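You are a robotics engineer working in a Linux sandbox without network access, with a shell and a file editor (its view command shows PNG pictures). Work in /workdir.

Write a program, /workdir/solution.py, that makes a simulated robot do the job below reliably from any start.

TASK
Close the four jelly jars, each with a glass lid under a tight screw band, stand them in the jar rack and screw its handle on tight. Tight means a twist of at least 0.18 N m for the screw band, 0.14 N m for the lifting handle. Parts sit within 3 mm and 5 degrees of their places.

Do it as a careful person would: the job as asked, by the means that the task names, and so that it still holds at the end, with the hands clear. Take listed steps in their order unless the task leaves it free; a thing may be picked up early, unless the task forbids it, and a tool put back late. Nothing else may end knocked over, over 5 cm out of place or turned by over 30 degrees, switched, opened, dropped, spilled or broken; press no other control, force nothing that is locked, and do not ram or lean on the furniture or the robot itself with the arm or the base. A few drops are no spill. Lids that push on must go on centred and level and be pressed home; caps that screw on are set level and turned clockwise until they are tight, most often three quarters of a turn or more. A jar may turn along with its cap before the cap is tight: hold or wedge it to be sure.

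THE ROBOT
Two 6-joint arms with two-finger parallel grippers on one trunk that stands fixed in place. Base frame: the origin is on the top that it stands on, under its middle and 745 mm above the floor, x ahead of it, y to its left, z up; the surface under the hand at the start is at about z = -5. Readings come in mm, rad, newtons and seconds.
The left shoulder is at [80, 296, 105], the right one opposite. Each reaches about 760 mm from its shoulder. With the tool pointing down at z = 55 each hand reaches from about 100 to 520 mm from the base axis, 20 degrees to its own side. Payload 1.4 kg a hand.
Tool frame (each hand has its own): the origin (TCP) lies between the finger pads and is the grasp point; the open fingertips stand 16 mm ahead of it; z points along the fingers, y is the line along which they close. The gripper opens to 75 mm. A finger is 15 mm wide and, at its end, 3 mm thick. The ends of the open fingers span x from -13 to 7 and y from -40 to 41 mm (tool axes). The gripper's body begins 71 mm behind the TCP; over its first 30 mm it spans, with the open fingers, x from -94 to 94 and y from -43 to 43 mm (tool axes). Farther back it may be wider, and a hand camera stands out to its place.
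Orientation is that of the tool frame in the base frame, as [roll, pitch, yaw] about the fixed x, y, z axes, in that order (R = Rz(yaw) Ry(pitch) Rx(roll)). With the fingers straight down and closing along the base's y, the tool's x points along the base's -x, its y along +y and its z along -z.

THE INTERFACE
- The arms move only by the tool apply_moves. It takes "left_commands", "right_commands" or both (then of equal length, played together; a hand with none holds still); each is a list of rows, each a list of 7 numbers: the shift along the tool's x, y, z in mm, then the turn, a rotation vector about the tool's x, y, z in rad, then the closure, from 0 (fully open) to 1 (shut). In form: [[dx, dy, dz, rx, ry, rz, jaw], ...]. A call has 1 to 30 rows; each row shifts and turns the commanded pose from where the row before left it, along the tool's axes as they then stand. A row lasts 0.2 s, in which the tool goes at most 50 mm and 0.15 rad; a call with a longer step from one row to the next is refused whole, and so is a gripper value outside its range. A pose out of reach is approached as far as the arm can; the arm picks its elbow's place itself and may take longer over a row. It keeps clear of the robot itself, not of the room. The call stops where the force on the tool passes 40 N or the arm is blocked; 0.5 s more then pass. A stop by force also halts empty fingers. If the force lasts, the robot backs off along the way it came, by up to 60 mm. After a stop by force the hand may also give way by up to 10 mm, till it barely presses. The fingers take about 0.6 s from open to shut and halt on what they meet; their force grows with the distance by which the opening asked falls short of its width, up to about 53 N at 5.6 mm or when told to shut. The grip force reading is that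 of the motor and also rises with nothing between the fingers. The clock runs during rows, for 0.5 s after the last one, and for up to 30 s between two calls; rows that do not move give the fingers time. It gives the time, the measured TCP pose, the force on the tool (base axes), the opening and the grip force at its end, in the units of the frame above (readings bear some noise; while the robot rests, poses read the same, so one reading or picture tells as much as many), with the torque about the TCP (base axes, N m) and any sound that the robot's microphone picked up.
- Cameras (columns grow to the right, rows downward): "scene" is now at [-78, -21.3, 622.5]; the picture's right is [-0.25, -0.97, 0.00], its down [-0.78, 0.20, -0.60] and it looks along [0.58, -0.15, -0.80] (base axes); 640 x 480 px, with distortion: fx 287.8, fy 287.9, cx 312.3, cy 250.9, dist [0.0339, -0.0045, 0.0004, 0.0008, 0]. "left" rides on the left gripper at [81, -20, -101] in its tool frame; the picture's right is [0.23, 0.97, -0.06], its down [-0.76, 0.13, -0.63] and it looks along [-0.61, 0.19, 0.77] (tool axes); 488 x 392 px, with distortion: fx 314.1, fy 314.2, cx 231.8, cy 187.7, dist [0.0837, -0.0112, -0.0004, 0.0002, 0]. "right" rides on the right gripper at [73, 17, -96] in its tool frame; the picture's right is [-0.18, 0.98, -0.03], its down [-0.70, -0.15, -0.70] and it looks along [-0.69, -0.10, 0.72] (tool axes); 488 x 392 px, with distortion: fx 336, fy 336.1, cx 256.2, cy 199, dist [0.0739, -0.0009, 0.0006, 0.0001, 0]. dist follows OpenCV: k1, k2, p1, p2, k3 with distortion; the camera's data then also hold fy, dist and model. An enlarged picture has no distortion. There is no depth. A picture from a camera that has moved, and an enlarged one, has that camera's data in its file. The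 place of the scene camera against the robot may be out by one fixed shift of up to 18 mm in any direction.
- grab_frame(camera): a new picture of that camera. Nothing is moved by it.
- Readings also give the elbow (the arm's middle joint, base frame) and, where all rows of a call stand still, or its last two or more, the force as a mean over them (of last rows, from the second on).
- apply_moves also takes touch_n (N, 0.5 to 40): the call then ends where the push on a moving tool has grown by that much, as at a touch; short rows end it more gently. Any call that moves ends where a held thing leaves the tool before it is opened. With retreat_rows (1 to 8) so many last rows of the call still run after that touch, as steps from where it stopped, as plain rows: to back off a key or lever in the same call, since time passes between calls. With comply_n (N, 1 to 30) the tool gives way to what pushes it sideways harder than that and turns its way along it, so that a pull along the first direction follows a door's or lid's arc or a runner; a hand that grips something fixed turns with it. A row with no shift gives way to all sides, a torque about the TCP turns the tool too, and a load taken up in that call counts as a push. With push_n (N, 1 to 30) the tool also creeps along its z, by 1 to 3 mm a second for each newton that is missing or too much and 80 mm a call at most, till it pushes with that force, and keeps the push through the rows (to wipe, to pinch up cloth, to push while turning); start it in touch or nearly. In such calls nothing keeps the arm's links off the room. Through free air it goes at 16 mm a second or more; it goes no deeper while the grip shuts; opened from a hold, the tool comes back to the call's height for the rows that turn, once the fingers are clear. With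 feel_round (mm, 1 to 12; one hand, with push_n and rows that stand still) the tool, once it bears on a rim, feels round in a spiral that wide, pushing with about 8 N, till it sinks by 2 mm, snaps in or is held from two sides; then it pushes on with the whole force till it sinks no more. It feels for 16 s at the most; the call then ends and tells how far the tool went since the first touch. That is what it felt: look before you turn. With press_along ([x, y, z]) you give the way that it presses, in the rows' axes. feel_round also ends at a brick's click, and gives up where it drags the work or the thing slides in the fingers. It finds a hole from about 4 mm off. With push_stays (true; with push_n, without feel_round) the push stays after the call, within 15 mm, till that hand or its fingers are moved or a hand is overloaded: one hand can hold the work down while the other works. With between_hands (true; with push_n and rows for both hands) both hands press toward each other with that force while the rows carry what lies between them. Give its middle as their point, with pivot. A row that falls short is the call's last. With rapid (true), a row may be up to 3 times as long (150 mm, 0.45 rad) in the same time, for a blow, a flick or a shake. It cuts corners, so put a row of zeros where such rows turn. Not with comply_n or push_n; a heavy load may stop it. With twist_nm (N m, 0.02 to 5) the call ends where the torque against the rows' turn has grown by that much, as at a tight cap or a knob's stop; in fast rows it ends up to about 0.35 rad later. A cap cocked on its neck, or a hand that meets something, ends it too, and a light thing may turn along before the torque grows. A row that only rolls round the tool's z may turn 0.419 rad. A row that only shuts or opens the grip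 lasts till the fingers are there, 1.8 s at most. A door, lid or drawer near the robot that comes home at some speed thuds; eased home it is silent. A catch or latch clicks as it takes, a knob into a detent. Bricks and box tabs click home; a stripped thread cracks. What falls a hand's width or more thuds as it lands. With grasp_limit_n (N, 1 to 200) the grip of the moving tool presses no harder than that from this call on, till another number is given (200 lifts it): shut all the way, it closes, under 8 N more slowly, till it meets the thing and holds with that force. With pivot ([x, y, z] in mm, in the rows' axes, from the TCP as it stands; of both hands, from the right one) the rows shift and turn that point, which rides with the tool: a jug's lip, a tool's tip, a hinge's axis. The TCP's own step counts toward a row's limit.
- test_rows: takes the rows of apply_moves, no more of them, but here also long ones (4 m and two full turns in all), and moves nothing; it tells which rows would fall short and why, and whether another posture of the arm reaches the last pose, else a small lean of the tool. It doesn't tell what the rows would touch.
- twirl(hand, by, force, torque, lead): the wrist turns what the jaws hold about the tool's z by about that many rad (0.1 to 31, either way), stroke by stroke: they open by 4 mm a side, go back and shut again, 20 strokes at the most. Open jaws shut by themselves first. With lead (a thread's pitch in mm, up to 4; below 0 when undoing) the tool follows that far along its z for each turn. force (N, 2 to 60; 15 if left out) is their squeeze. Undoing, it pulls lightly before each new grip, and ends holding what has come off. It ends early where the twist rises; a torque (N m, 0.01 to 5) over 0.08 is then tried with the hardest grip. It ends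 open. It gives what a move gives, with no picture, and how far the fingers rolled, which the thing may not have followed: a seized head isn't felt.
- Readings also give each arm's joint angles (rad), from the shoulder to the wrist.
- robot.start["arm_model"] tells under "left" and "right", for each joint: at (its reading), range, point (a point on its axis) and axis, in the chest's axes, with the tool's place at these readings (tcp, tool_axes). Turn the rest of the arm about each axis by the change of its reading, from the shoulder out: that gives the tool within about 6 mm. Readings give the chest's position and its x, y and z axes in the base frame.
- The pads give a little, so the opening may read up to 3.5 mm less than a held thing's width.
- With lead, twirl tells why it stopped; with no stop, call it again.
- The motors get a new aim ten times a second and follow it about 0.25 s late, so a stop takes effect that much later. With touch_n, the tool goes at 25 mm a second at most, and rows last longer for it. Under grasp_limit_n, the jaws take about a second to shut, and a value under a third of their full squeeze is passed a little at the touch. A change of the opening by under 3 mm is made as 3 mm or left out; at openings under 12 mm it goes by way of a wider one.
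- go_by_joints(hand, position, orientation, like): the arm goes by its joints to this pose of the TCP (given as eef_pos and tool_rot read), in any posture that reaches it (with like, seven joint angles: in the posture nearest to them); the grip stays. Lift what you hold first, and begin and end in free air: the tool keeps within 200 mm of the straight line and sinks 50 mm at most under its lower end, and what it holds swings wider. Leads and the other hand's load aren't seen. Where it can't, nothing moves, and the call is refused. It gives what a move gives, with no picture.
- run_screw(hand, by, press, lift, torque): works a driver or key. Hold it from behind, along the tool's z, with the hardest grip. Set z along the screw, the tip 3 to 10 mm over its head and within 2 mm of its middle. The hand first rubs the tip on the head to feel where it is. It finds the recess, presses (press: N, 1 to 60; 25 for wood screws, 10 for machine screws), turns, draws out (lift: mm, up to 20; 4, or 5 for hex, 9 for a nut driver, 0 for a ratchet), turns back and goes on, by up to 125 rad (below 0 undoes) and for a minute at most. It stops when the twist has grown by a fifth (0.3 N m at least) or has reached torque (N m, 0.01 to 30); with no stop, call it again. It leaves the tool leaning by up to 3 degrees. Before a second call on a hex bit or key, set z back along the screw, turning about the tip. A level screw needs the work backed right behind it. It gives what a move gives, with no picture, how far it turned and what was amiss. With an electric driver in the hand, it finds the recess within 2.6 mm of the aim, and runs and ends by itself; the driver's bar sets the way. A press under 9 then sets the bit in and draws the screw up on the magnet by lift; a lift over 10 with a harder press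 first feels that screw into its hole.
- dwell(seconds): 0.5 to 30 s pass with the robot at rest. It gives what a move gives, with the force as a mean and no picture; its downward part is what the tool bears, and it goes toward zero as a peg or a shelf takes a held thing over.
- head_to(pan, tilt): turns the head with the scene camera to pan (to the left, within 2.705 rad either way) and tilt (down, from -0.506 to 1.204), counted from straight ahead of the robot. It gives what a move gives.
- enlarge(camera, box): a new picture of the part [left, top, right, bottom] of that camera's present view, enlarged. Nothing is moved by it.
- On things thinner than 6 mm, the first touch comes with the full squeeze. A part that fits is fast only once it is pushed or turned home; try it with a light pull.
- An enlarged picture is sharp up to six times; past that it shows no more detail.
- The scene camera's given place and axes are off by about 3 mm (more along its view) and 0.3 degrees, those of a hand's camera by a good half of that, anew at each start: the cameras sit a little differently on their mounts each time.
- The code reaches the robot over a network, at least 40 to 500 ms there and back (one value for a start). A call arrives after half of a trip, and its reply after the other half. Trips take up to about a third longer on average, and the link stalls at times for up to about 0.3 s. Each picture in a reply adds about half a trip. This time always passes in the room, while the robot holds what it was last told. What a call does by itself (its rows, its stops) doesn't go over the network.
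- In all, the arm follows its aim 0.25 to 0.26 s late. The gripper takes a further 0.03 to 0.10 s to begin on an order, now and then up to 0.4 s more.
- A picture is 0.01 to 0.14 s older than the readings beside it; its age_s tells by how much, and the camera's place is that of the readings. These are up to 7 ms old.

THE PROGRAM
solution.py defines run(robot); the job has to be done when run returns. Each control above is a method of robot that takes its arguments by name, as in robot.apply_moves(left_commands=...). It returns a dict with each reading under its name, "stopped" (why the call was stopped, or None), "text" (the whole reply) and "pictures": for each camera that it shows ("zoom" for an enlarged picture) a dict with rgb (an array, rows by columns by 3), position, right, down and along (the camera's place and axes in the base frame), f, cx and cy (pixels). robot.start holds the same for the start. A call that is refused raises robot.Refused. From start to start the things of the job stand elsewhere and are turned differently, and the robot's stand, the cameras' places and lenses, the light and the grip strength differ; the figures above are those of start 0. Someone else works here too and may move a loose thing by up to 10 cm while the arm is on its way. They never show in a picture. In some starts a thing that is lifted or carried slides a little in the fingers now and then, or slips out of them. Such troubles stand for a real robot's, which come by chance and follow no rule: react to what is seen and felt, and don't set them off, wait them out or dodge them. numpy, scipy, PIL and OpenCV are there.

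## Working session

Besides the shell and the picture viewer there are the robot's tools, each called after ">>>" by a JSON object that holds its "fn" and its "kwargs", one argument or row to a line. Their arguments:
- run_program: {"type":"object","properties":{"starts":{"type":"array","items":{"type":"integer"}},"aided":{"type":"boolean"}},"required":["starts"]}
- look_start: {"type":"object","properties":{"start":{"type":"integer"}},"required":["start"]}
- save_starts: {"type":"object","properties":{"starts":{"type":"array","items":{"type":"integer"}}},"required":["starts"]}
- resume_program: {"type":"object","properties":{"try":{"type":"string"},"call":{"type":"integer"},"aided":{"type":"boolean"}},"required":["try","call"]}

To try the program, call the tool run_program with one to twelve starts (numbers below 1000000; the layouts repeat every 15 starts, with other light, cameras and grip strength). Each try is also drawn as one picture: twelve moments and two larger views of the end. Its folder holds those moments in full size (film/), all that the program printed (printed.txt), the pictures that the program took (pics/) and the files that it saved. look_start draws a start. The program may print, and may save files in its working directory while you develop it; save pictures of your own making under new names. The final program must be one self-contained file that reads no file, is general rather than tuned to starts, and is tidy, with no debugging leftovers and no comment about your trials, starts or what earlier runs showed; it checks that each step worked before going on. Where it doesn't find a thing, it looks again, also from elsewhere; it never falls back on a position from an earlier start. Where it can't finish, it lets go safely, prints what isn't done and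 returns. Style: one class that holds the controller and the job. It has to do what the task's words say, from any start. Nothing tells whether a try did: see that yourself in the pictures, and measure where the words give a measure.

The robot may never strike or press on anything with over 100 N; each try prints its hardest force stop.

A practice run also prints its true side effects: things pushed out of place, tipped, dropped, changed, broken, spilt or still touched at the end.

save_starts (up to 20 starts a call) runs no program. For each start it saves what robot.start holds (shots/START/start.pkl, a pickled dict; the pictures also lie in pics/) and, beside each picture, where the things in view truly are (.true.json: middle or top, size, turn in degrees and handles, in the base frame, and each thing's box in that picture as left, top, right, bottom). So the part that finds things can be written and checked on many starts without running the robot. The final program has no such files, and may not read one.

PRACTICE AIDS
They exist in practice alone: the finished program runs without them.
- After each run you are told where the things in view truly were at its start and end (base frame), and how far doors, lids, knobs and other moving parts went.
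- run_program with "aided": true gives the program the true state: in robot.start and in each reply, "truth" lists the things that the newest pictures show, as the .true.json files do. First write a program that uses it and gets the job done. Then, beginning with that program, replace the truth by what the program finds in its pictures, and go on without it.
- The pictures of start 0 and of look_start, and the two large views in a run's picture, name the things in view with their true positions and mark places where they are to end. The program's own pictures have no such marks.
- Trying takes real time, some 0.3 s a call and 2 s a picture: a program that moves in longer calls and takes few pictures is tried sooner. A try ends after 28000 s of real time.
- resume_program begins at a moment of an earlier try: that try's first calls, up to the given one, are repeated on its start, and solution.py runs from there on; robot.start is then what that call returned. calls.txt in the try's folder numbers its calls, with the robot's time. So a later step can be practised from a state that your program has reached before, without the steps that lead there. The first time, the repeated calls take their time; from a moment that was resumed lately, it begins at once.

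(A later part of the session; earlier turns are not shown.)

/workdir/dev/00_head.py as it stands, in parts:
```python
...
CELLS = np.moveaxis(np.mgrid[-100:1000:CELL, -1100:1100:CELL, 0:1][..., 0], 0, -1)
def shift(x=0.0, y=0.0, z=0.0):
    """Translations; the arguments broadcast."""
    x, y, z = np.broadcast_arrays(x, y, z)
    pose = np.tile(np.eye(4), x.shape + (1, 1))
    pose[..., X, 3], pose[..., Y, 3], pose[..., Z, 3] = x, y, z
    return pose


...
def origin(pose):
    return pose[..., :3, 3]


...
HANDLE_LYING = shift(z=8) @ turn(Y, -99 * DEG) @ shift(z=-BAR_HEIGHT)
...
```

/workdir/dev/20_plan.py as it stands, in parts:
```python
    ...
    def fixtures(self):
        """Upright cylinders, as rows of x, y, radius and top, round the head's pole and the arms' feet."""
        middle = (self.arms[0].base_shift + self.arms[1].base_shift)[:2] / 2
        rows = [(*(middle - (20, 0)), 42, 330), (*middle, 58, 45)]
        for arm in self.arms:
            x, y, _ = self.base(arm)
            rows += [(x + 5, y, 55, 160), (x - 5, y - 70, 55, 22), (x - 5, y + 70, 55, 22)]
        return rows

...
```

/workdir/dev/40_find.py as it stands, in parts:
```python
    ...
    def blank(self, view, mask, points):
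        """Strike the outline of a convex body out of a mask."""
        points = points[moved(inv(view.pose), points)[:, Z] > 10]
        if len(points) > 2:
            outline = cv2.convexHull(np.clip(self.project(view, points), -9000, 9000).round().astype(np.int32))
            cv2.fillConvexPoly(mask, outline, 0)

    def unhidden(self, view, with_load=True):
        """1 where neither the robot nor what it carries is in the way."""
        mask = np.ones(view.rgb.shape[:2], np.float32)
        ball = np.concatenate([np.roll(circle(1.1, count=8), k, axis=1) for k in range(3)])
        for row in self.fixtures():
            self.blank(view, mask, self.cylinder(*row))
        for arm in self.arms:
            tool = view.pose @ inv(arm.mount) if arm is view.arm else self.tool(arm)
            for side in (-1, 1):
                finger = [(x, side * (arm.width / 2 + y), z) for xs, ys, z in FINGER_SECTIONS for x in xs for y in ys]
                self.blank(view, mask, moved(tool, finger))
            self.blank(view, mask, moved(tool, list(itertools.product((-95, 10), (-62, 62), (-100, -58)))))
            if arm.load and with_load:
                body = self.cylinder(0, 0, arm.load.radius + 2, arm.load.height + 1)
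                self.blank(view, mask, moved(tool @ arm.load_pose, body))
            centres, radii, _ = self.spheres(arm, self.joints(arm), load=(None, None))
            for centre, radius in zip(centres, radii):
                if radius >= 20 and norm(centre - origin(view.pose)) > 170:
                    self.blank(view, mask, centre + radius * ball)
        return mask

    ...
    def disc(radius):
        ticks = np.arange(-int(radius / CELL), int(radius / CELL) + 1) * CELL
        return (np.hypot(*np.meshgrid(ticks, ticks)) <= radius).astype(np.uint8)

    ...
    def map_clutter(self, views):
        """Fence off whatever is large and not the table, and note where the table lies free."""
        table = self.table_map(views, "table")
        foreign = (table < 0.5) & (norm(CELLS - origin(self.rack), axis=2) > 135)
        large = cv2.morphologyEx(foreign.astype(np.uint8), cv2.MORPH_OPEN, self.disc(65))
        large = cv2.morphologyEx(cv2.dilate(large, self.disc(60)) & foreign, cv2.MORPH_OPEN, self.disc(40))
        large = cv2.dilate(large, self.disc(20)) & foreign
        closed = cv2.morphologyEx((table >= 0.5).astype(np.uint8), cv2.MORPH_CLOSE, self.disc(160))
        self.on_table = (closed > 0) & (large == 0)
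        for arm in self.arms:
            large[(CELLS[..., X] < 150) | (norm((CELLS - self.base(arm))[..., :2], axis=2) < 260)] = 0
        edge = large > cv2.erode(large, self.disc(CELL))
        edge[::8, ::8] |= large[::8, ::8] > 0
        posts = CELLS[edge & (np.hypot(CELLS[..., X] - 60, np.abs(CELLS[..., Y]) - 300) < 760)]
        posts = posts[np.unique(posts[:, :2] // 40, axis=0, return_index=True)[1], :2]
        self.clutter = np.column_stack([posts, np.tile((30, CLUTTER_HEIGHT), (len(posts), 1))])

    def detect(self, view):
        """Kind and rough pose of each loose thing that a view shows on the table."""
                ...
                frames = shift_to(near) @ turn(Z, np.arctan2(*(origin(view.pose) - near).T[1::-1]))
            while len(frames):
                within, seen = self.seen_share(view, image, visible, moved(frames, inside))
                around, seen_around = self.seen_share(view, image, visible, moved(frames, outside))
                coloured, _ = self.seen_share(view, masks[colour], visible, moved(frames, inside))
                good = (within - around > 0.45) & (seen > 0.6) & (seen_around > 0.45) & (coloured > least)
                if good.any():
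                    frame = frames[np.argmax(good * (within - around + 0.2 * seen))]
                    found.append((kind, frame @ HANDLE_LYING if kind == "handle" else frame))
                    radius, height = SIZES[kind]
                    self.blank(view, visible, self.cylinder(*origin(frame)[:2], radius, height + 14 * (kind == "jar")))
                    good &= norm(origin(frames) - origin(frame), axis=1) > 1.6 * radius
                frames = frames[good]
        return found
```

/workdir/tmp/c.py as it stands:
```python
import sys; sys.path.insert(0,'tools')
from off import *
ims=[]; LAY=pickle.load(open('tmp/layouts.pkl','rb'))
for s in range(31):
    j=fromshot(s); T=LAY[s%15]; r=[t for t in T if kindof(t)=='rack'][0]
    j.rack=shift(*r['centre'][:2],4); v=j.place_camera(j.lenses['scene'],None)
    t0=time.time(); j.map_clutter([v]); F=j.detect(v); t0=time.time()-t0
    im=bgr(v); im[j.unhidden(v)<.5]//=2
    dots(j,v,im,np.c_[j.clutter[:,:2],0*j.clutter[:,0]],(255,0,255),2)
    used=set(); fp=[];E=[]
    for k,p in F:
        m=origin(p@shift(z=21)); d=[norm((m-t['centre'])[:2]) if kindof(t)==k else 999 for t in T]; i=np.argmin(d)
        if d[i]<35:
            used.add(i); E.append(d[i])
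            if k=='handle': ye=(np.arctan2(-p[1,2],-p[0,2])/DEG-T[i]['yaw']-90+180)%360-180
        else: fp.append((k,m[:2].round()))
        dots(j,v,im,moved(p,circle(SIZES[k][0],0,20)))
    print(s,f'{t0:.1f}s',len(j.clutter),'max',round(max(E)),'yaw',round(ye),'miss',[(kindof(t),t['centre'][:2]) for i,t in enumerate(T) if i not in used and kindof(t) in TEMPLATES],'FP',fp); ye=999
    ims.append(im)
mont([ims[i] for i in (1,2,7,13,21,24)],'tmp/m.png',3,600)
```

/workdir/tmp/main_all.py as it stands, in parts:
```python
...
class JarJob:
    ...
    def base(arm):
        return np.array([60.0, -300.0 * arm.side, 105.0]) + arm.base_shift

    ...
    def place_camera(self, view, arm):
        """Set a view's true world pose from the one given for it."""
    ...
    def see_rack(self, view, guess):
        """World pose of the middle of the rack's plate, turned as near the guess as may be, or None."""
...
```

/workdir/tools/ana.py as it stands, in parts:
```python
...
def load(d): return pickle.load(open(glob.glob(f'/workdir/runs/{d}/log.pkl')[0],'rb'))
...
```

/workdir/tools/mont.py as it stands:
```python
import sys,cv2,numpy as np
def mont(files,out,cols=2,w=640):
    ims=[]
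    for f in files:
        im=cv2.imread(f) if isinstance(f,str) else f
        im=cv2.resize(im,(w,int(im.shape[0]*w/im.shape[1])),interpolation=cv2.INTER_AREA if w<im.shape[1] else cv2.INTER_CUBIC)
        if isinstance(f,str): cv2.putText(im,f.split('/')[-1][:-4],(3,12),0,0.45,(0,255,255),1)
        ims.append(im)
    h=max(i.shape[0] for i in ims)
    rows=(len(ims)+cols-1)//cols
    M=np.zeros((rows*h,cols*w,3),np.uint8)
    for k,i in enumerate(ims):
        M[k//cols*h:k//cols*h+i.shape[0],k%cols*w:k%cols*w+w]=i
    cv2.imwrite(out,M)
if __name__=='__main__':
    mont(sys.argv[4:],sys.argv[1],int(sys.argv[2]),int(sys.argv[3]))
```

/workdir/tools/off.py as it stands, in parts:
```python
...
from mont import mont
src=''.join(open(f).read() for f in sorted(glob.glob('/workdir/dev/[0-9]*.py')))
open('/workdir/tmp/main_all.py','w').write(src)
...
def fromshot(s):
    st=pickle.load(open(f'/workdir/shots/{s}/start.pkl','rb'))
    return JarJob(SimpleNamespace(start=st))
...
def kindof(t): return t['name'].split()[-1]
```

```bash
cd /workdir && sed -i 's/^ims=\[\]; LAY/ye=999; ims=[]; LAY/' tmp/c.py && python tmp/c.py
```

```text
0 0.3s 65 max 27 yaw 999 miss [('band', [472.0, -507.0]), ('handle', [214.0, 234.0])] FP [('jar', array([207., 223.])), ('lid', array([ 193., -803.])), ('lid', array([ 230., -793.])), ('lid', array([ 270., -787.])), ('lid', array([ 307., -780.])), ('lid', array([ 340., -767.])), ('lid', array([177., 353.])), ('lid', array([ 120., -817.])), ('lid', array([550., -13.])), ('lid', array([ 187., -347.])), ('lid', array([ 653., -180.])), ('lid', array([ 643., -130.])), ('lid', array([613.,  13.])), ('lid', array([-87., -40.])), ('lid', array([287., 430.]))]
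1 0.4s 104 max 15 yaw 999 miss [('band', [304.0, -564.0]), ('handle', [328.0, 82.0])] FP [('jar', array([ -87., -143.])), ('jar', array([297.,  80.])), ('handle', array([   0., -770.])), ('handle', array([ -10., -707.])), ('handle', array([ -83., -207.])), ('handle', array([ 153., -870.])), ('handle', array([ 217., -862.])), ('handle', array([-92., -83.])), ('band', array([ 527., -463.])), ('lid', array([ 460., -817.])), ('lid', array([573.,  90.])), ('lid', array([ 370., -620.])), ('lid', array([573., -90.])), ('lid', array([573., -53.])), ('lid', array([ 570., -263.])), ('lid', array([ 573., -220.])), ('lid', array([753., 303.])), ('lid', array([760., 253.])), ('lid', array([ 180., -350.])), ('lid', array([ 290., -430.]))]
2 0.4s 111 max 22 yaw -100 miss [] FP [('jar', array([-97., -50.])), ('jar', array([ 473., -347.])), ('handle', array([ -53., -346.])), ('handle', array([ 456., -267.])), ('handle', array([550., -94.])), ('lid', array([237., 917.])), ('lid', array([593.,  97.])), ('lid', array([ 177., -343.])), ('lid', array([613., 167.])), ('lid', array([143., 520.]))]
3 0.3s 46 max 16 yaw 999 miss [('lid', [450.0, -534.0]), ('band', [175.0, -444.0]), ('handle', [287.0, 67.0])] FP [('jar', array([260.,  83.])), ('lid', array([ 460., -773.])), ('lid', array([ 170., -337.])), ('lid', array([ 563., -147.])), ('lid', array([583., 120.])), ('lid', array([633., 153.])), ('lid', array([ 563., -193.])), ('lid', array([573., -30.])), ('lid', array([ 317., -443.])), ('lid', array([190., 390.])), ('lid', array([287., 450.]))]
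4 0.4s 69 max 15 yaw 2 miss [('band', [400.0, -504.0])] FP [('jar', array([ -87., -267.])), ('jar', array([-97., -50.])), ('jar', array([-103.,  117.])), ('handle', array([ -83., -213.])), ('handle', array([ -89., -157.])), ('handle', array([ -93., -100.])), ('lid', array([ 183., -950.])), ('lid', array([ 433., -927.])), ('lid', array([ 483., -923.])), ('lid', array([ 133., -957.])), ('lid', array([ 223., -947.])), ('lid', array([ 523., -920.])), ('lid', array([ 580., -913.])), ('lid', array([ 627., -907.])), ('lid', array([553., -20.])), ('lid', array([ 310., -443.])), ('lid', array([ 193., -367.])), ('lid', array([ 593., -297.]))]
5 0.4s 103 max 23 yaw -114 miss [('lid', [268.0, -721.0]), ('band', [118.0, -432.0]), ('band', [383.0, -658.0])] FP [('jar', array([-70., -70.])), ('jar', array([ 383., -123.])), ('handle', array([   8., -793.])), ('handle', array([   4., -733.])), ('handle', array([ 153., -946.])), ('handle', array([ 813., -566.])), ('handle', array([ 654., -744.])), ('lid', array([ 650., -877.])), ('lid', array([ 603., -883.])), ('lid', array([ 563., -883.])), ('lid', array([ 583., -380.])), ('lid', array([523.,   3.])), ('lid', array([ 480., -840.])), ('lid', array([ 127., -487.])), ('lid', array([ 227., -870.]))]
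6 0.6s 96 max 23 yaw -116 miss [] FP [('jar', array([ -70., 1073.])), ('handle', array([-103., 1060.])), ('handle', array([ 190., -346.])), ('handle', array([ -30., 1070.])), ('handle', array([-113.,  237.])), ('handle', array([-106.,  167.])), ('handle', array([-100.,  110.])), ('handle', array([-93.,  60.])), ('handle', array([730.,  76.])), ('handle', array([-79., -90.])), ('handle', array([ 664., -150.])), ('handle', array([ 293., -336.])), ('handle', array([ 732., -218.])), ('handle', array([-96.,  10.])), ('handle', array([660.,  34.])), ('lid', array([387., 627.])), ('lid', array([483., 427.])), ('lid', array([ 297., 1083.])), ('lid', array([ 397., 1087.])), ('lid', array([503., 390.])), ('lid', array([ 573., -300.])), ('lid', array([180., 447.])), ('lid', array([563., 227.])), ('lid', array([573., 187.])), ('lid', array([533., 293.]))]
7 0.7s 105 max 34 yaw 50 miss [('jar', [335.0, 652.0]), ('jar', [552.0, 522.0]), ('jar', [481.0, 450.0]), ('band', [91.0, -74.0])] FP [('jar', array([510., 477.])), ('jar', array([367., 677.])), ('jar', array([ -73., -200.])), ('jar', array([587., 557.])), ('handle', array([ -80., -303.])), ('handle', array([ -70., -150.])), ('handle', array([ 77., 996.])), ('handle', array([ -3., 910.])), ('handle', array([-66., -80.])), ('handle', array([133., 993.])), ('handle', array([  20., -431.])), ('handle', array([ 620., -104.])), ('handle', array([ 563., -136.])), ('handle', array([ 536., -307.])), ('handle', array([-54.,  37.])), ('lid', array([ 180., -347.])), ('lid', array([627., 947.])), ('lid', array([653., 380.])), ('lid', array([633., 220.])), ('lid', array([457., 283.])), ('lid', array([623.,  87.])), ('lid', array([613.,  43.])), ('lid', array([613., -17.])), ('lid', array([133., 470.])), ('lid', array([260., 583.]))]
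8 0.3s 90 max 15 yaw 999 miss [('lid', [98.0, -16.0]), ('jar', [350.0, 460.0]), ('handle', [482.0, 341.0])] FP [('jar', array([430., 313.])), ('handle', array([ 556., -194.])), ('handle', array([ 627., -166.])), ('handle', array([ 486., -360.])), ('lid', array([460., 870.])), ('lid', array([510., 863.])), ('lid', array([ 177., -357.])), ('lid', array([527., 787.])), ('lid', array([183., 357.])), ('lid', array([557.,  33.])), ('lid', array([553., -63.])), ('lid', array([553., -13.])), ('lid', array([553., 283.])), ('lid', array([553., 137.])), ('lid', array([207., 927.])), ('lid', array([ 597., -570.])), ('lid', array([303., 440.])), ('lid', array([ 310., -467.]))]
9 0.4s 85 max 21 yaw 0 miss [('lid', [211.0, -410.0])] FP [('jar', array([-87., 173.])), ('handle', array([-116., -120.])), ('handle', array([-113.,  -70.])), ('handle', array([-110.,  -13.])), ('handle', array([ 137., -956.])), ('handle', array([  63., -946.])), ('handle', array([ -50., -936.])), ('handle', array([   3., -936.])), ('handle', array([ 454., -953.])), ('lid', array([ 240., -950.])), ('lid', array([ 343., -957.])), ('lid', array([ 297., -953.])), ('lid', array([ 513., -253.])), ('lid', array([ 187., -473.])), ('lid', array([ 503., -300.]))]
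10 0.4s 92 max 11 yaw -120 miss [('jar', [376.0, 495.0])] FP [('handle', array([579., -82.])), ('handle', array([ 546., -267.])), ('handle', array([632., -42.])), ('handle', array([ 524., -197.])), ('lid', array([523., 773.])), ('lid', array([543., 360.])), ('lid', array([563.,  53.])), ('lid', array([ 513., -383.])), ('lid', array([543., 287.])), ('lid', array([270., 503.]))]
11 0.3s 94 max 24 yaw 999 miss [('lid', [237.0, -464.0]), ('handle', [368.0, 171.0])] FP [('jar', array([333., 153.])), ('handle', array([ 476., -820.])), ('band', array([ 423., -677.])), ('lid', array([ 553., -347.])), ('lid', array([ 180., -333.])), ('lid', array([ 390., -930.])), ('lid', array([513.,  -3.])), ('lid', array([ 523., -103.]))]
12 0.4s 59 max 15 yaw 999 miss [('jar', [467.0, 599.0]), ('jar', [535.0, 483.0]), ('handle', [512.0, 405.0])] FP [('jar', array([457., 363.])), ('handle', array([536., 483.])), ('handle', array([ 687., -146.])), ('handle', array([ 642., -162.])), ('handle', array([ 564., -290.])), ('lid', array([500., 760.])), ('lid', array([ 227., 1010.])), ('lid', array([270., 997.])), ('lid', array([310., 990.])), ('lid', array([613.,  77.])), ('lid', array([ 193., 1020.])), ('lid', array([ 303., -433.])), ('lid', array([613., 120.])), ('lid', array([613., 177.])), ('lid', array([180., 353.])), ('lid', array([820., -53.])), ('lid', array([293., 437.]))]
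13 0.3s 80 max 14 yaw 999 miss [('band', [427.0, -523.0]), ('handle', [279.0, -3.0])] FP [('jar', array([253., -10.])), ('lid', array([  113., -1010.])), ('lid', array([ 520., -207.])), ('lid', array([   40., -1003.])), ('lid', array([ 503., -377.])), ('lid', array([ 507., -330.])), ('lid', array([   -3., -1003.])), ('lid', array([ 513., -283.])), ('lid', array([ -50., -990.])), ('lid', array([ 493., -427.])), ('lid', array([  347., -1023.])), ('lid', array([  393., -1023.])), ('lid', array([ 320., -440.]))]
14 0.4s 68 max 23 yaw 153 miss [('jar', [151.0, 363.0])] FP [('handle', array([ 770., -294.])), ('handle', array([ 810., -276.])), ('band', array([ 627., -307.])), ('lid', array([520., -27.])), ('lid', array([523., 243.])), ('lid', array([523., -67.])), ('lid', array([ 187., -370.])), ('lid', array([ 523., -103.])), ('lid', array([ 310., -463.])), ('lid', array([250., 497.])), ('lid', array([200., 400.]))]
15 0.4s 86 max 17 yaw 999 miss [('band', [472.0, -507.0]), ('handle', [214.0, 234.0])] FP [('jar', array([190., 213.])), ('handle', array([-106.,  -57.])), ('handle', array([ -92., -110.])), ('handle', array([ 267., -806.])), ('handle', array([ -83., -160.])), ('handle', array([ 323., -796.])), ('handle', array([ 213., -816.])), ('handle', array([ 373., -786.])), ('handle', array([ 736., -583.])), ('handle', array([  87., -836.])), ('handle', array([ 847., -336.])), ('lid', array([ 643., -190.])), ('lid', array([183., 363.])), ('lid', array([593.,  47.])), ('lid', array([583.,  93.])), ('lid', array([ 633., -143.])), ('lid', array([603.,   7.])), ('lid', array([573., 140.])), ('lid', array([293., 440.])), ('lid', array([ 197., -383.])), ('lid', array([280., 527.])), ('lid', array([ 283., -533.]))]
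16 0.2s 119 max 16 yaw 999 miss [('handle', [328.0, 82.0])] FP [('jar', array([300.,  73.])), ('band', array([ 523., -470.])), ('lid', array([ 457., -830.])), ('lid', array([ 413., -667.])), ('lid', array([ 573., -227.])), ('lid', array([ 573., -270.])), ('lid', array([187., 440.])), ('lid', array([240., 527.])), ('lid', array([760., 263.])), ('lid', array([ 173., -443.]))]
17 0.4s 86 max 22 yaw 5 miss [] FP [('handle', array([ 446., -293.])), ('handle', array([ 492., -142.])), ('handle', array([ 556., -104.])), ('handle', array([ 504., -400.])), ('handle', array([ 464., -350.])), ('lid', array([573.,  70.])), ('lid', array([603., 173.])), ('lid', array([583., 107.])), ('lid', array([237., 903.])), ('lid', array([623., 247.])), ('lid', array([143., 527.]))]
18 0.4s 83 max 23 yaw 999 miss [('lid', [450.0, -534.0]), ('band', [175.0, -444.0]), ('handle', [287.0, 67.0])] FP [('jar', array([260.,  83.])), ('jar', array([ -77., -107.])), ('handle', array([-113.,  110.])), ('handle', array([   7., -707.])), ('handle', array([ 156., -817.])), ('handle', array([-93., -23.])), ('handle', array([ 216., -798.])), ('lid', array([ 443., -753.])), ('lid', array([ 290., -780.])), ('lid', array([ 173., -343.])), ('lid', array([ 323., -440.])), ('lid', array([583., 157.])), ('lid', array([290., 450.])), ('lid', array([287., 547.]))]
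19 0.4s 64 max 28 yaw 2 miss [('band', [400.0, -504.0])] FP [('handle', array([   7., -850.])), ('handle', array([ -73., -103.])), ('handle', array([-82., -57.])), ('lid', array([ 447., -267.])), ('lid', array([ 460., -937.])), ('lid', array([ 507., -933.])), ('lid', array([ 190., -357.])), ('lid', array([ 547., -927.])), ('lid', array([ 600., -923.])), ('lid', array([ 640., -910.])), ('lid', array([ 603., -200.])), ('lid', array([ 313., -433.])), ('lid', array([573., -13.]))]
20 0.3s 108 max 15 yaw 999 miss [('lid', [268.0, -721.0]), ('band', [118.0, -432.0]), ('band', [383.0, -658.0]), ('handle', [444.0, -119.0])] FP [('jar', array([ 383., -123.])), ('handle', array([-86.,  80.])), ('handle', array([-76., -43.])), ('band', array([ 587., -583.])), ('lid', array([ 553., -887.])), ('lid', array([ 607., -880.])), ('lid', array([ 643., -877.])), ('lid', array([533., -37.])), ('lid', array([ 553., -177.])), ('lid', array([ 160., -470.])), ('lid', array([ 113., -470.])), ('lid', array([ 207., -860.]))]
21 0.8s 109 max 25 yaw -131 miss [] FP [('jar', array([ -77., -127.])), ('handle', array([ -66., -207.])), ('handle', array([ 197., -356.])), ('handle', array([ -60., -270.])), ('handle', array([ -56., -333.])), ('handle', array([ 257., -346.])), ('handle', array([ -47., 1036.])), ('handle', array([ -97., 1026.])), ('handle', array([  77., 1046.])), ('handle', array([ 133., 1053.])), ('handle', array([-109.,  187.])), ('handle', array([-113.,  247.])), ('handle', array([-106.,  140.])), ('handle', array([-96.,  87.])), ('handle', array([-93.,  37.])), ('handle', array([692.,  38.])), ('handle', array([ 674., -170.])), ('handle', array([ 333., -336.])), ('lid', array([573., 177.])), ('lid', array([533., 283.])), ('lid', array([513., 330.])), ('lid', array([203., 453.])), ('lid',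 array([493., 370.])), ('lid', array([ 393., 1057.])), ('lid', array([553., 223.])), ('lid', array([473., 417.])), ('lid', array([ 583., -303.]))]
22 0.3s 102 max 24 yaw 5 miss [('jar', [552.0, 522.0]), ('band', [91.0, -74.0])] FP [('jar', array([ -97., -433.])), ('jar', array([ 503., -350.])), ('handle', array([   0., -456.])), ('handle', array([-26., 777.])), ('lid', array([613., 920.])), ('lid', array([163., 950.])), ('lid', array([573., 920.])), ('lid', array([593., -30.])), ('lid', array([603.,  13.])), ('lid', array([603.,  50.])), ('lid', array([737., 913.])), ('lid', array([ -80., -193.])), ('lid', array([ 390., -473.])), ('lid', array([ 433., -483.])), ('lid', array([ 317., -473.])), ('lid', array([623., 217.])), ('lid', array([633., 347.])), ('lid', array([ -90., -333.])), ('lid', array([ -83., -270.])), ('lid', array([253., 583.]))]
23 0.7s 94 max 12 yaw 999 miss [('lid', [98.0, -16.0]), ('jar', [350.0, 460.0]), ('handle', [482.0, 341.0])] FP [('jar', array([417., 313.])), ('handle', array([-10., 883.])), ('handle', array([ -67., -476.])), ('handle', array([ -13., -486.])), ('handle', array([  47., -496.])), ('handle', array([ 504., -420.])), ('handle', array([-116.,  167.])), ('handle', array([-110.,  220.])), ('handle', array([-100.,  283.])), ('handle', array([-82., 387.])), ('handle', array([ 550., -191.])), ('handle', array([ 484., -370.])), ('handle', array([120., 926.])), ('handle', array([ 67., 932.])), ('handle', array([170., 916.])), ('handle', array([ 163., -516.])), ('handle', array([253., 906.])), ('handle', array([317., 896.])), ('handle', array([373., 886.])), ('lid', array([477., 250.])), ('lid', array([510., 777.])), ('lid', array([440., 860.])), ('lid', array([493., 853.])), ('lid', array([543., -60.])), ('lid', array([543., -20.])), ('lid',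 array([ 180., -360.])), ('lid', array([183., 353.])), ('lid', array([543.,  37.])), ('lid', array([400., 650.])), ('lid', array([ 327., -473.])), ('lid', array([320., 453.])), ('lid', array([303., 543.]))]
24 0.4s 73 max 27 yaw 999 miss [('lid', [211.0, -410.0]), ('band', [281.0, -763.0]), ('handle', [443.0, -91.0])] FP [('jar', array([413., -97.])), ('handle', array([ 77., 506.])), ('handle', array([307., 476.])), ('handle', array([363., 476.])), ('handle', array([ -63., -932.])), ('handle', array([  10., -940.])), ('handle', array([ 120., -953.])), ('handle', array([  70., -946.])), ('lid', array([ 250., -957.])), ('lid', array([ 290., -957.])), ('lid', array([ 347., -303.])), ('lid', array([ 347., -963.])), ('lid', array([ 387., -967.])), ('lid', array([ 190., -943.])), ('lid', array([ 433., -973.])), ('lid', array([ 380., -227.])), ('lid', array([ 377., -183.])), ('lid', array([ 187., -357.])), ('lid', array([ 190., -483.])), ('lid', array([200., 417.])), ('lid', array([ 267., -453.]))]
25 0.4s 88 max 25 yaw -60 miss [('jar', [376.0, 495.0])] FP [('handle', array([ 544., -260.])), ('handle', array([647., -36.])), ('handle', array([580., -74.])), ('handle', array([ 524., -194.])), ('lid', array([397., 370.])), ('lid', array([ 133., 1053.])), ('lid', array([563.,  63.])), ('lid', array([517., 767.])), ('lid', array([ 510., -377.])), ('lid', array([543., 390.])), ('lid', array([-20., 853.]))]
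26 0.4s 91 max 26 yaw 999 miss [('lid', [453.0, -466.0]), ('lid', [237.0, -464.0]), ('handle', [368.0, 171.0])] FP [('jar', array([-100.,  157.])), ('jar', array([340., 140.])), ('handle', array([-102.,  123.])), ('handle', array([-116.,  -23.])), ('handle', array([ 133., -953.])), ('handle', array([ -37., -936.])), ('handle', array([  77., -946.])), ('handle', array([ 474., -840.])), ('handle', array([  21., -932.])), ('band', array([ 427., -687.])), ('lid', array([ 563., -360.])), ('lid', array([ 357., -317.])), ('lid', array([ 450., -957.])), ('lid', array([ 403., -953.])), ('lid', array([ 357., -950.])), ('lid', array([ 313., -950.])), ('lid', array([ 267., -943.])), ('lid', array([ 543., -287.])), ('lid', array([813., 183.])), ('lid', array([ 193., -367.])), ('lid', array([513.,  -3.])), ('lid', array([513.,  37.])), ('lid', array([ 310., -440.])), ('lid', array([ 297., -517.])), ('lid', array([ 763., -600.]))]
27 0.5s 87 max 9 yaw 21 miss [('jar', [140.0, 425.0]), ('jar', [467.0, 599.0])] FP [('jar', array([-103.,  -83.])), ('handle', array([168., 470.])), ('handle', array([ -57., -366.])), ('handle', array([317., 992.])), ('handle', array([ 267., 1002.])), ('handle', array([ 217., 1016.])), ('handle', array([ 660., -154.])), ('handle', array([ 14., 433.])), ('band', array([ 523., -200.])), ('lid', array([517., 800.])), ('lid', array([613.,  77.])), ('lid', array([180., 357.])), ('lid', array([613., 113.])), ('lid', array([810., -90.])), ('lid', array([603., 293.])), ('lid', array([307., 450.])), ('lid', array([ 177., -353.]))]
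28 0.3s 74 max 21 yaw 999 miss [('band', [427.0, -523.0]), ('handle', [279.0, -3.0])] FP [('jar', array([253.,  -7.])), ('handle', array([292., 392.])), ('handle', array([ 434., -947.])), ('lid', array([  23., -990.])), ('lid', array([  297., -1007.])), ('lid', array([  337., -1010.])), ('lid', array([ 263., -997.])), ('lid', array([  377., -1010.])), ('lid', array([ 493., -380.])), ('lid', array([ 500., -333.])), ('lid', array([ 520., -213.])), ('lid', array([ 507., -280.])), ('lid', array([ 483., -437.])), ('lid', array([ 327., -430.]))]
29 0.5s 83 max 15 yaw 999 miss [('jar', [151.0, 363.0]), ('handle', [329.0, 544.0])] FP [('jar', array([ -40., -420.])), ('jar', array([-100.,  100.])), ('handle', array([181., 400.])), ('handle', array([-92.,  63.])), ('handle', array([-106.,  183.])), ('handle', array([-109.,  230.])), ('handle', array([-116.,  297.])), ('handle', array([-76., -77.])), ('handle', array([ -42., -370.])), ('handle', array([ 777., -258.])), ('band', array([ 613., -297.])), ('lid', array([333., 547.])), ('lid', array([503., -27.])), ('lid', array([503.,  20.])), ('lid', array([ 183., -363.])), ('lid', array([ 317., -457.])), ('lid', array([180., 553.]))]
30 0.3s 68 max 14 yaw 999 miss [('band', [472.0, -507.0]), ('handle', [214.0, 234.0])] FP [('jar', array([190., 223.])), ('handle', array([ 427., -752.])), ('handle', array([ 363., -766.])), ('handle', array([ 736., -577.])), ('lid', array([ 180., -350.])), ('lid', array([183., 370.])), ('lid', array([ 243., -783.])), ('lid', array([603., -23.])), ('lid', array([283., 437.])), ('lid', array([277., 530.]))]
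```

View /workdir/tmp/m.png

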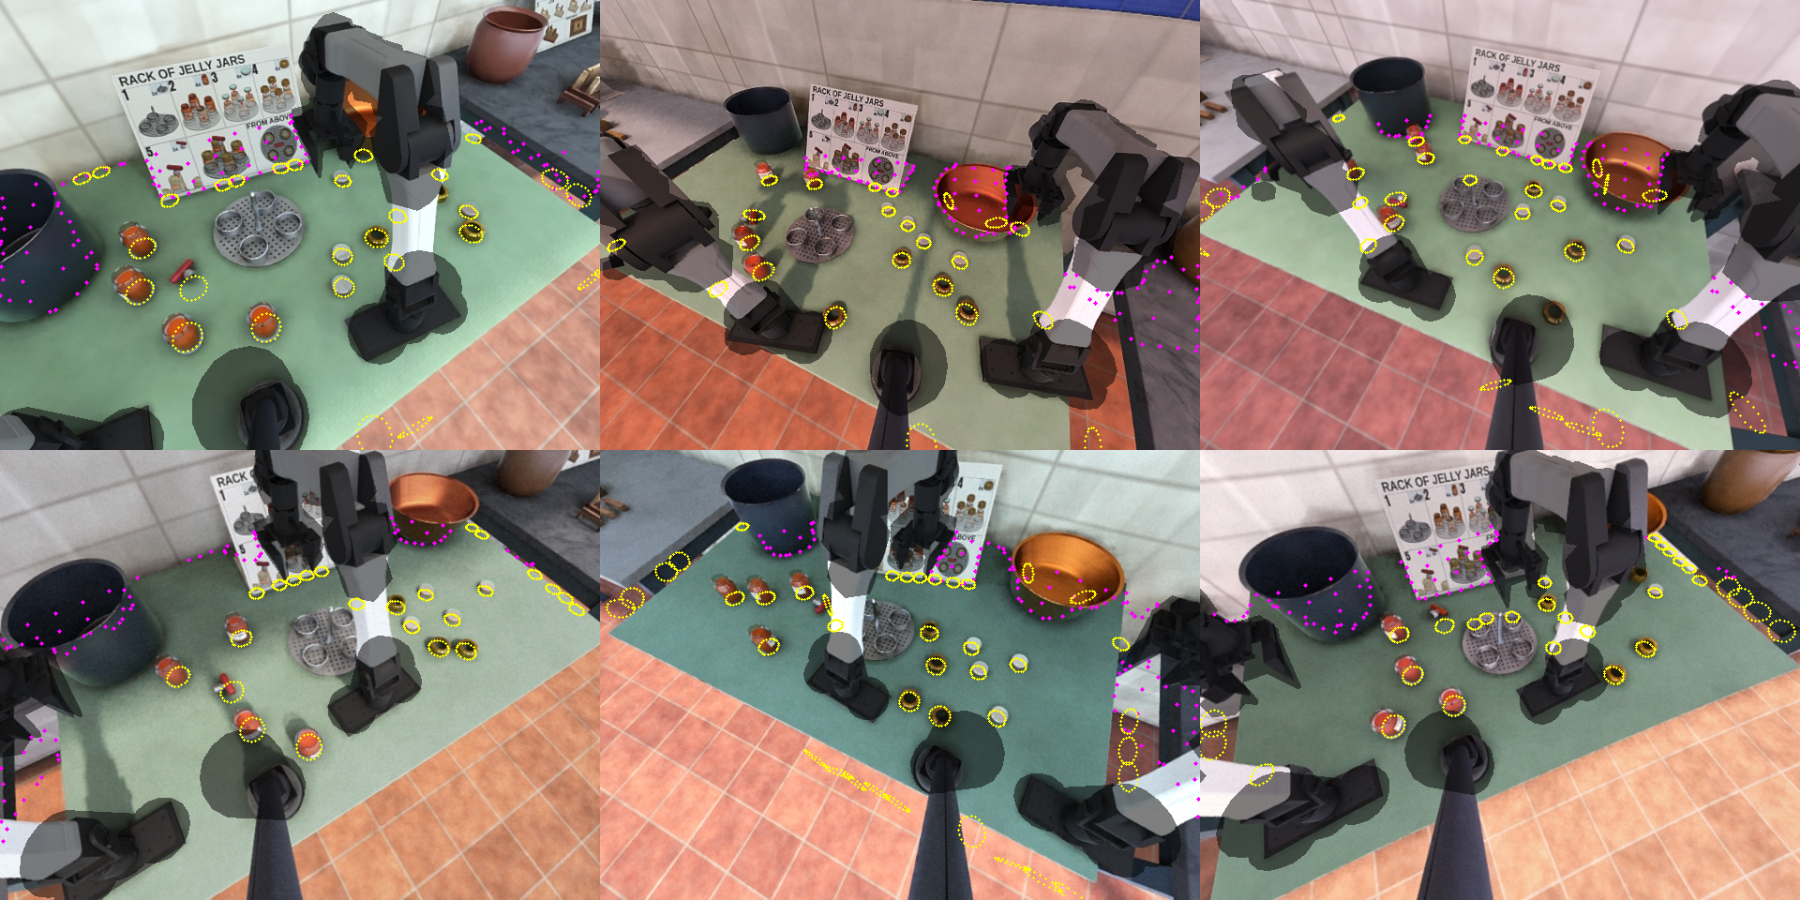

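```bash
cd /workdir && cat > tools/ed.py <<'E'
import glob
def ed(old,new,n=1):
    fs=[f for f in glob.glob('/workdir/dev/[0-9]*.py')+['/workdir/dev/debug.py'] if old in open(f).read()]
    c=sum(open(f).read().count(old) for f in fs)
    if c!=n and n>0 or c==0: print('EDIT FAILED',c,repr(old[:70])); return
    for f in fs:
        s=open(f).read(); open(f,'w').write(s.replace(old,new))
def method(name,new):
    import re
    for f in glob.glob('/workdir/dev/[0-9]*.py'):
        s=open(f).read(); m=re.search(r'(    @staticmethod\n)?    def '+name+r'\(.*?\n(?=    @|    def |    # ---|\S|\Z)',s,re.S)
        if m: open(f,'w').write(s[:m.start()]+(new.strip('\n')+'\n\n' if new else '')+s[m.end():]); return
    print('NO METHOD',name)
E
python - <<'E'
import sys; sys.path.insert(0,'tools')
from ed import *
ed("rows = [(*(middle - (20, 0)), 42, 330), (*middle, 58, 45)]","rows = [(*(middle - (28, 0)), 32, 250), (*middle, 55, 45)]")
ed('''            for centre, radius in zip(centres, radii):
''','''            self.blank(view, mask, np.vstack([self.base(arm) + (15, 0, 0) + 38 * ball, centres[-1] + 42 * ball]))
            for centre, radius in zip(centres, radii):
''')
ed("self.on_table = (closed > 0) & (large == 0)","self.on_table = (cv2.erode(closed & ~large, self.disc(25)) > 0) & (CELLS[..., X] > -50)")
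ed("found.append((kind, frame @ HANDLE_LYING if kind == \"handle\" else frame))","found.append((kind, frame @ HANDLE_LYING if kind == \"handle\" else frame)); i=np.argmax(good * (within - around + 0.2 * seen)); self.dbg.append((within[i],around[i],coloured[i],seen[i],seen_around[i]))")
E
cat > tmp/c.py <<'E'
import sys; sys.path.insert(0,'tools')
from off import *
ims=[]; LAY=pickle.load(open('tmp/layouts.pkl','rb')); S={}
for s in range(31):
    j=fromshot(s); j.dbg=[]; T=LAY[s%15]; r=[t for t in T if kindof(t)=='rack'][0]
    j.rack=shift(*r['centre'][:2],4); v=j.place_camera(j.lenses['scene'],None)
    r=j.see_rack(v,j.rack)
    j.map_clutter([v]); F=j.detect(v)
    for (k,p),g in zip(F,j.dbg):
        m=origin(p@shift(z=21)); d=[norm((m-t['centre'])[:2]) if kindof(t)==k else 999 for t in T]
        S.setdefault((k,min(d)<48),[]).append([g[0]-g[1],*g])
for k in sorted(S):
    A=np.array(S[k]); A=A[np.argsort(A[:,0]*(1 if k[1] else -1))]; print(k,len(A),np.percentile(A[:,0],[0,5,25,50,75,95,100])); print(A[:4])
E
python tmp/c.py
```

```text
('band', np.False_) 2 [0.51 0.52 0.53 0.54 0.56 0.57 0.57]
[[0.57 1.   0.43 1.   0.75 0.7 ]
 [0.51 0.95 0.44 0.9  1.   0.8 ]]
('band', np.True_) 103 [0.58 0.95 1.   1.   1.   1.   1.  ]
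[[0.58 0.65 0.08 0.62 0.65 0.65]
 [0.72 0.77 0.05 0.69 0.65 0.55]
 [0.93 0.96 0.04 0.93 0.7  0.65]
 [0.95 0.95 0.   0.9  1.   0.8 ]]
('handle', np.False_) 18 [0.51 0.54 0.58 0.67 0.8  0.94 0.95]
[[0.95 1.   0.05 1.   0.67 0.69]
 [0.94 0.94 0.   0.88 0.67 0.5 ]
 [0.89 0.94 0.05 0.88 0.67 0.69]
 [0.81 1.   0.19 1.   0.75 0.81]]
('handle', np.True_) 12 [0.62 0.69 0.77 0.84 0.88 0.92 0.96]
[[0.62 0.62 0.   0.62 0.67 0.69]
 [0.75 0.75 0.   0.5  0.67 0.69]
 [0.75 0.75 0.   0.67 1.   0.94]
 [0.78 0.88 0.09 0.75 1.   1.  ]]
('jar', np.False_) 20 [0.46 0.46 0.47 0.52 0.59 0.67 0.68]
[[0.68 0.68 0.   0.62 0.71 0.6 ]
 [0.67 0.71 0.05 0.58 0.69 0.55]
 [0.61 0.61 0.   0.54 0.77 0.65]
 [0.6  0.6  0.   0.52 1.   0.9 ]]
('jar', np.True_) 108 [0.53 0.66 0.85 0.9  0.95 0.99 1.  ]
[[0.53 0.53 0.   0.38 0.6  0.5 ]
 [0.57 0.61 0.05 0.26 0.65 0.55]
 [0.62 0.62 0.   0.52 0.6  0.55]
 [0.63 0.72 0.09 0.46 0.85 0.55]]
('lid', np.False_) 59 [0.45 0.49 0.55 0.62 0.7  0.74 0.81]
[[0.81 1.   0.19 1.   0.95 0.65]
 [0.76 0.95 0.19 0.89 0.95 0.8 ]
 [0.75 0.75 0.   0.75 0.8  0.5 ]
 [0.74 0.94 0.2  0.88 0.8  0.5 ]]
('lid', np.True_) 109 [0.77 1.   1.   1.   1.   1.   1.  ]
[[0.77 0.77 0.   0.77 0.65 0.55]
 [0.88 1.   0.12 1.   0.8  0.6 ]
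 [0.92 0.92 0.   0.92 0.65 0.5 ]
 [1.   1.   0.   1.   1.   1.  ]]
```

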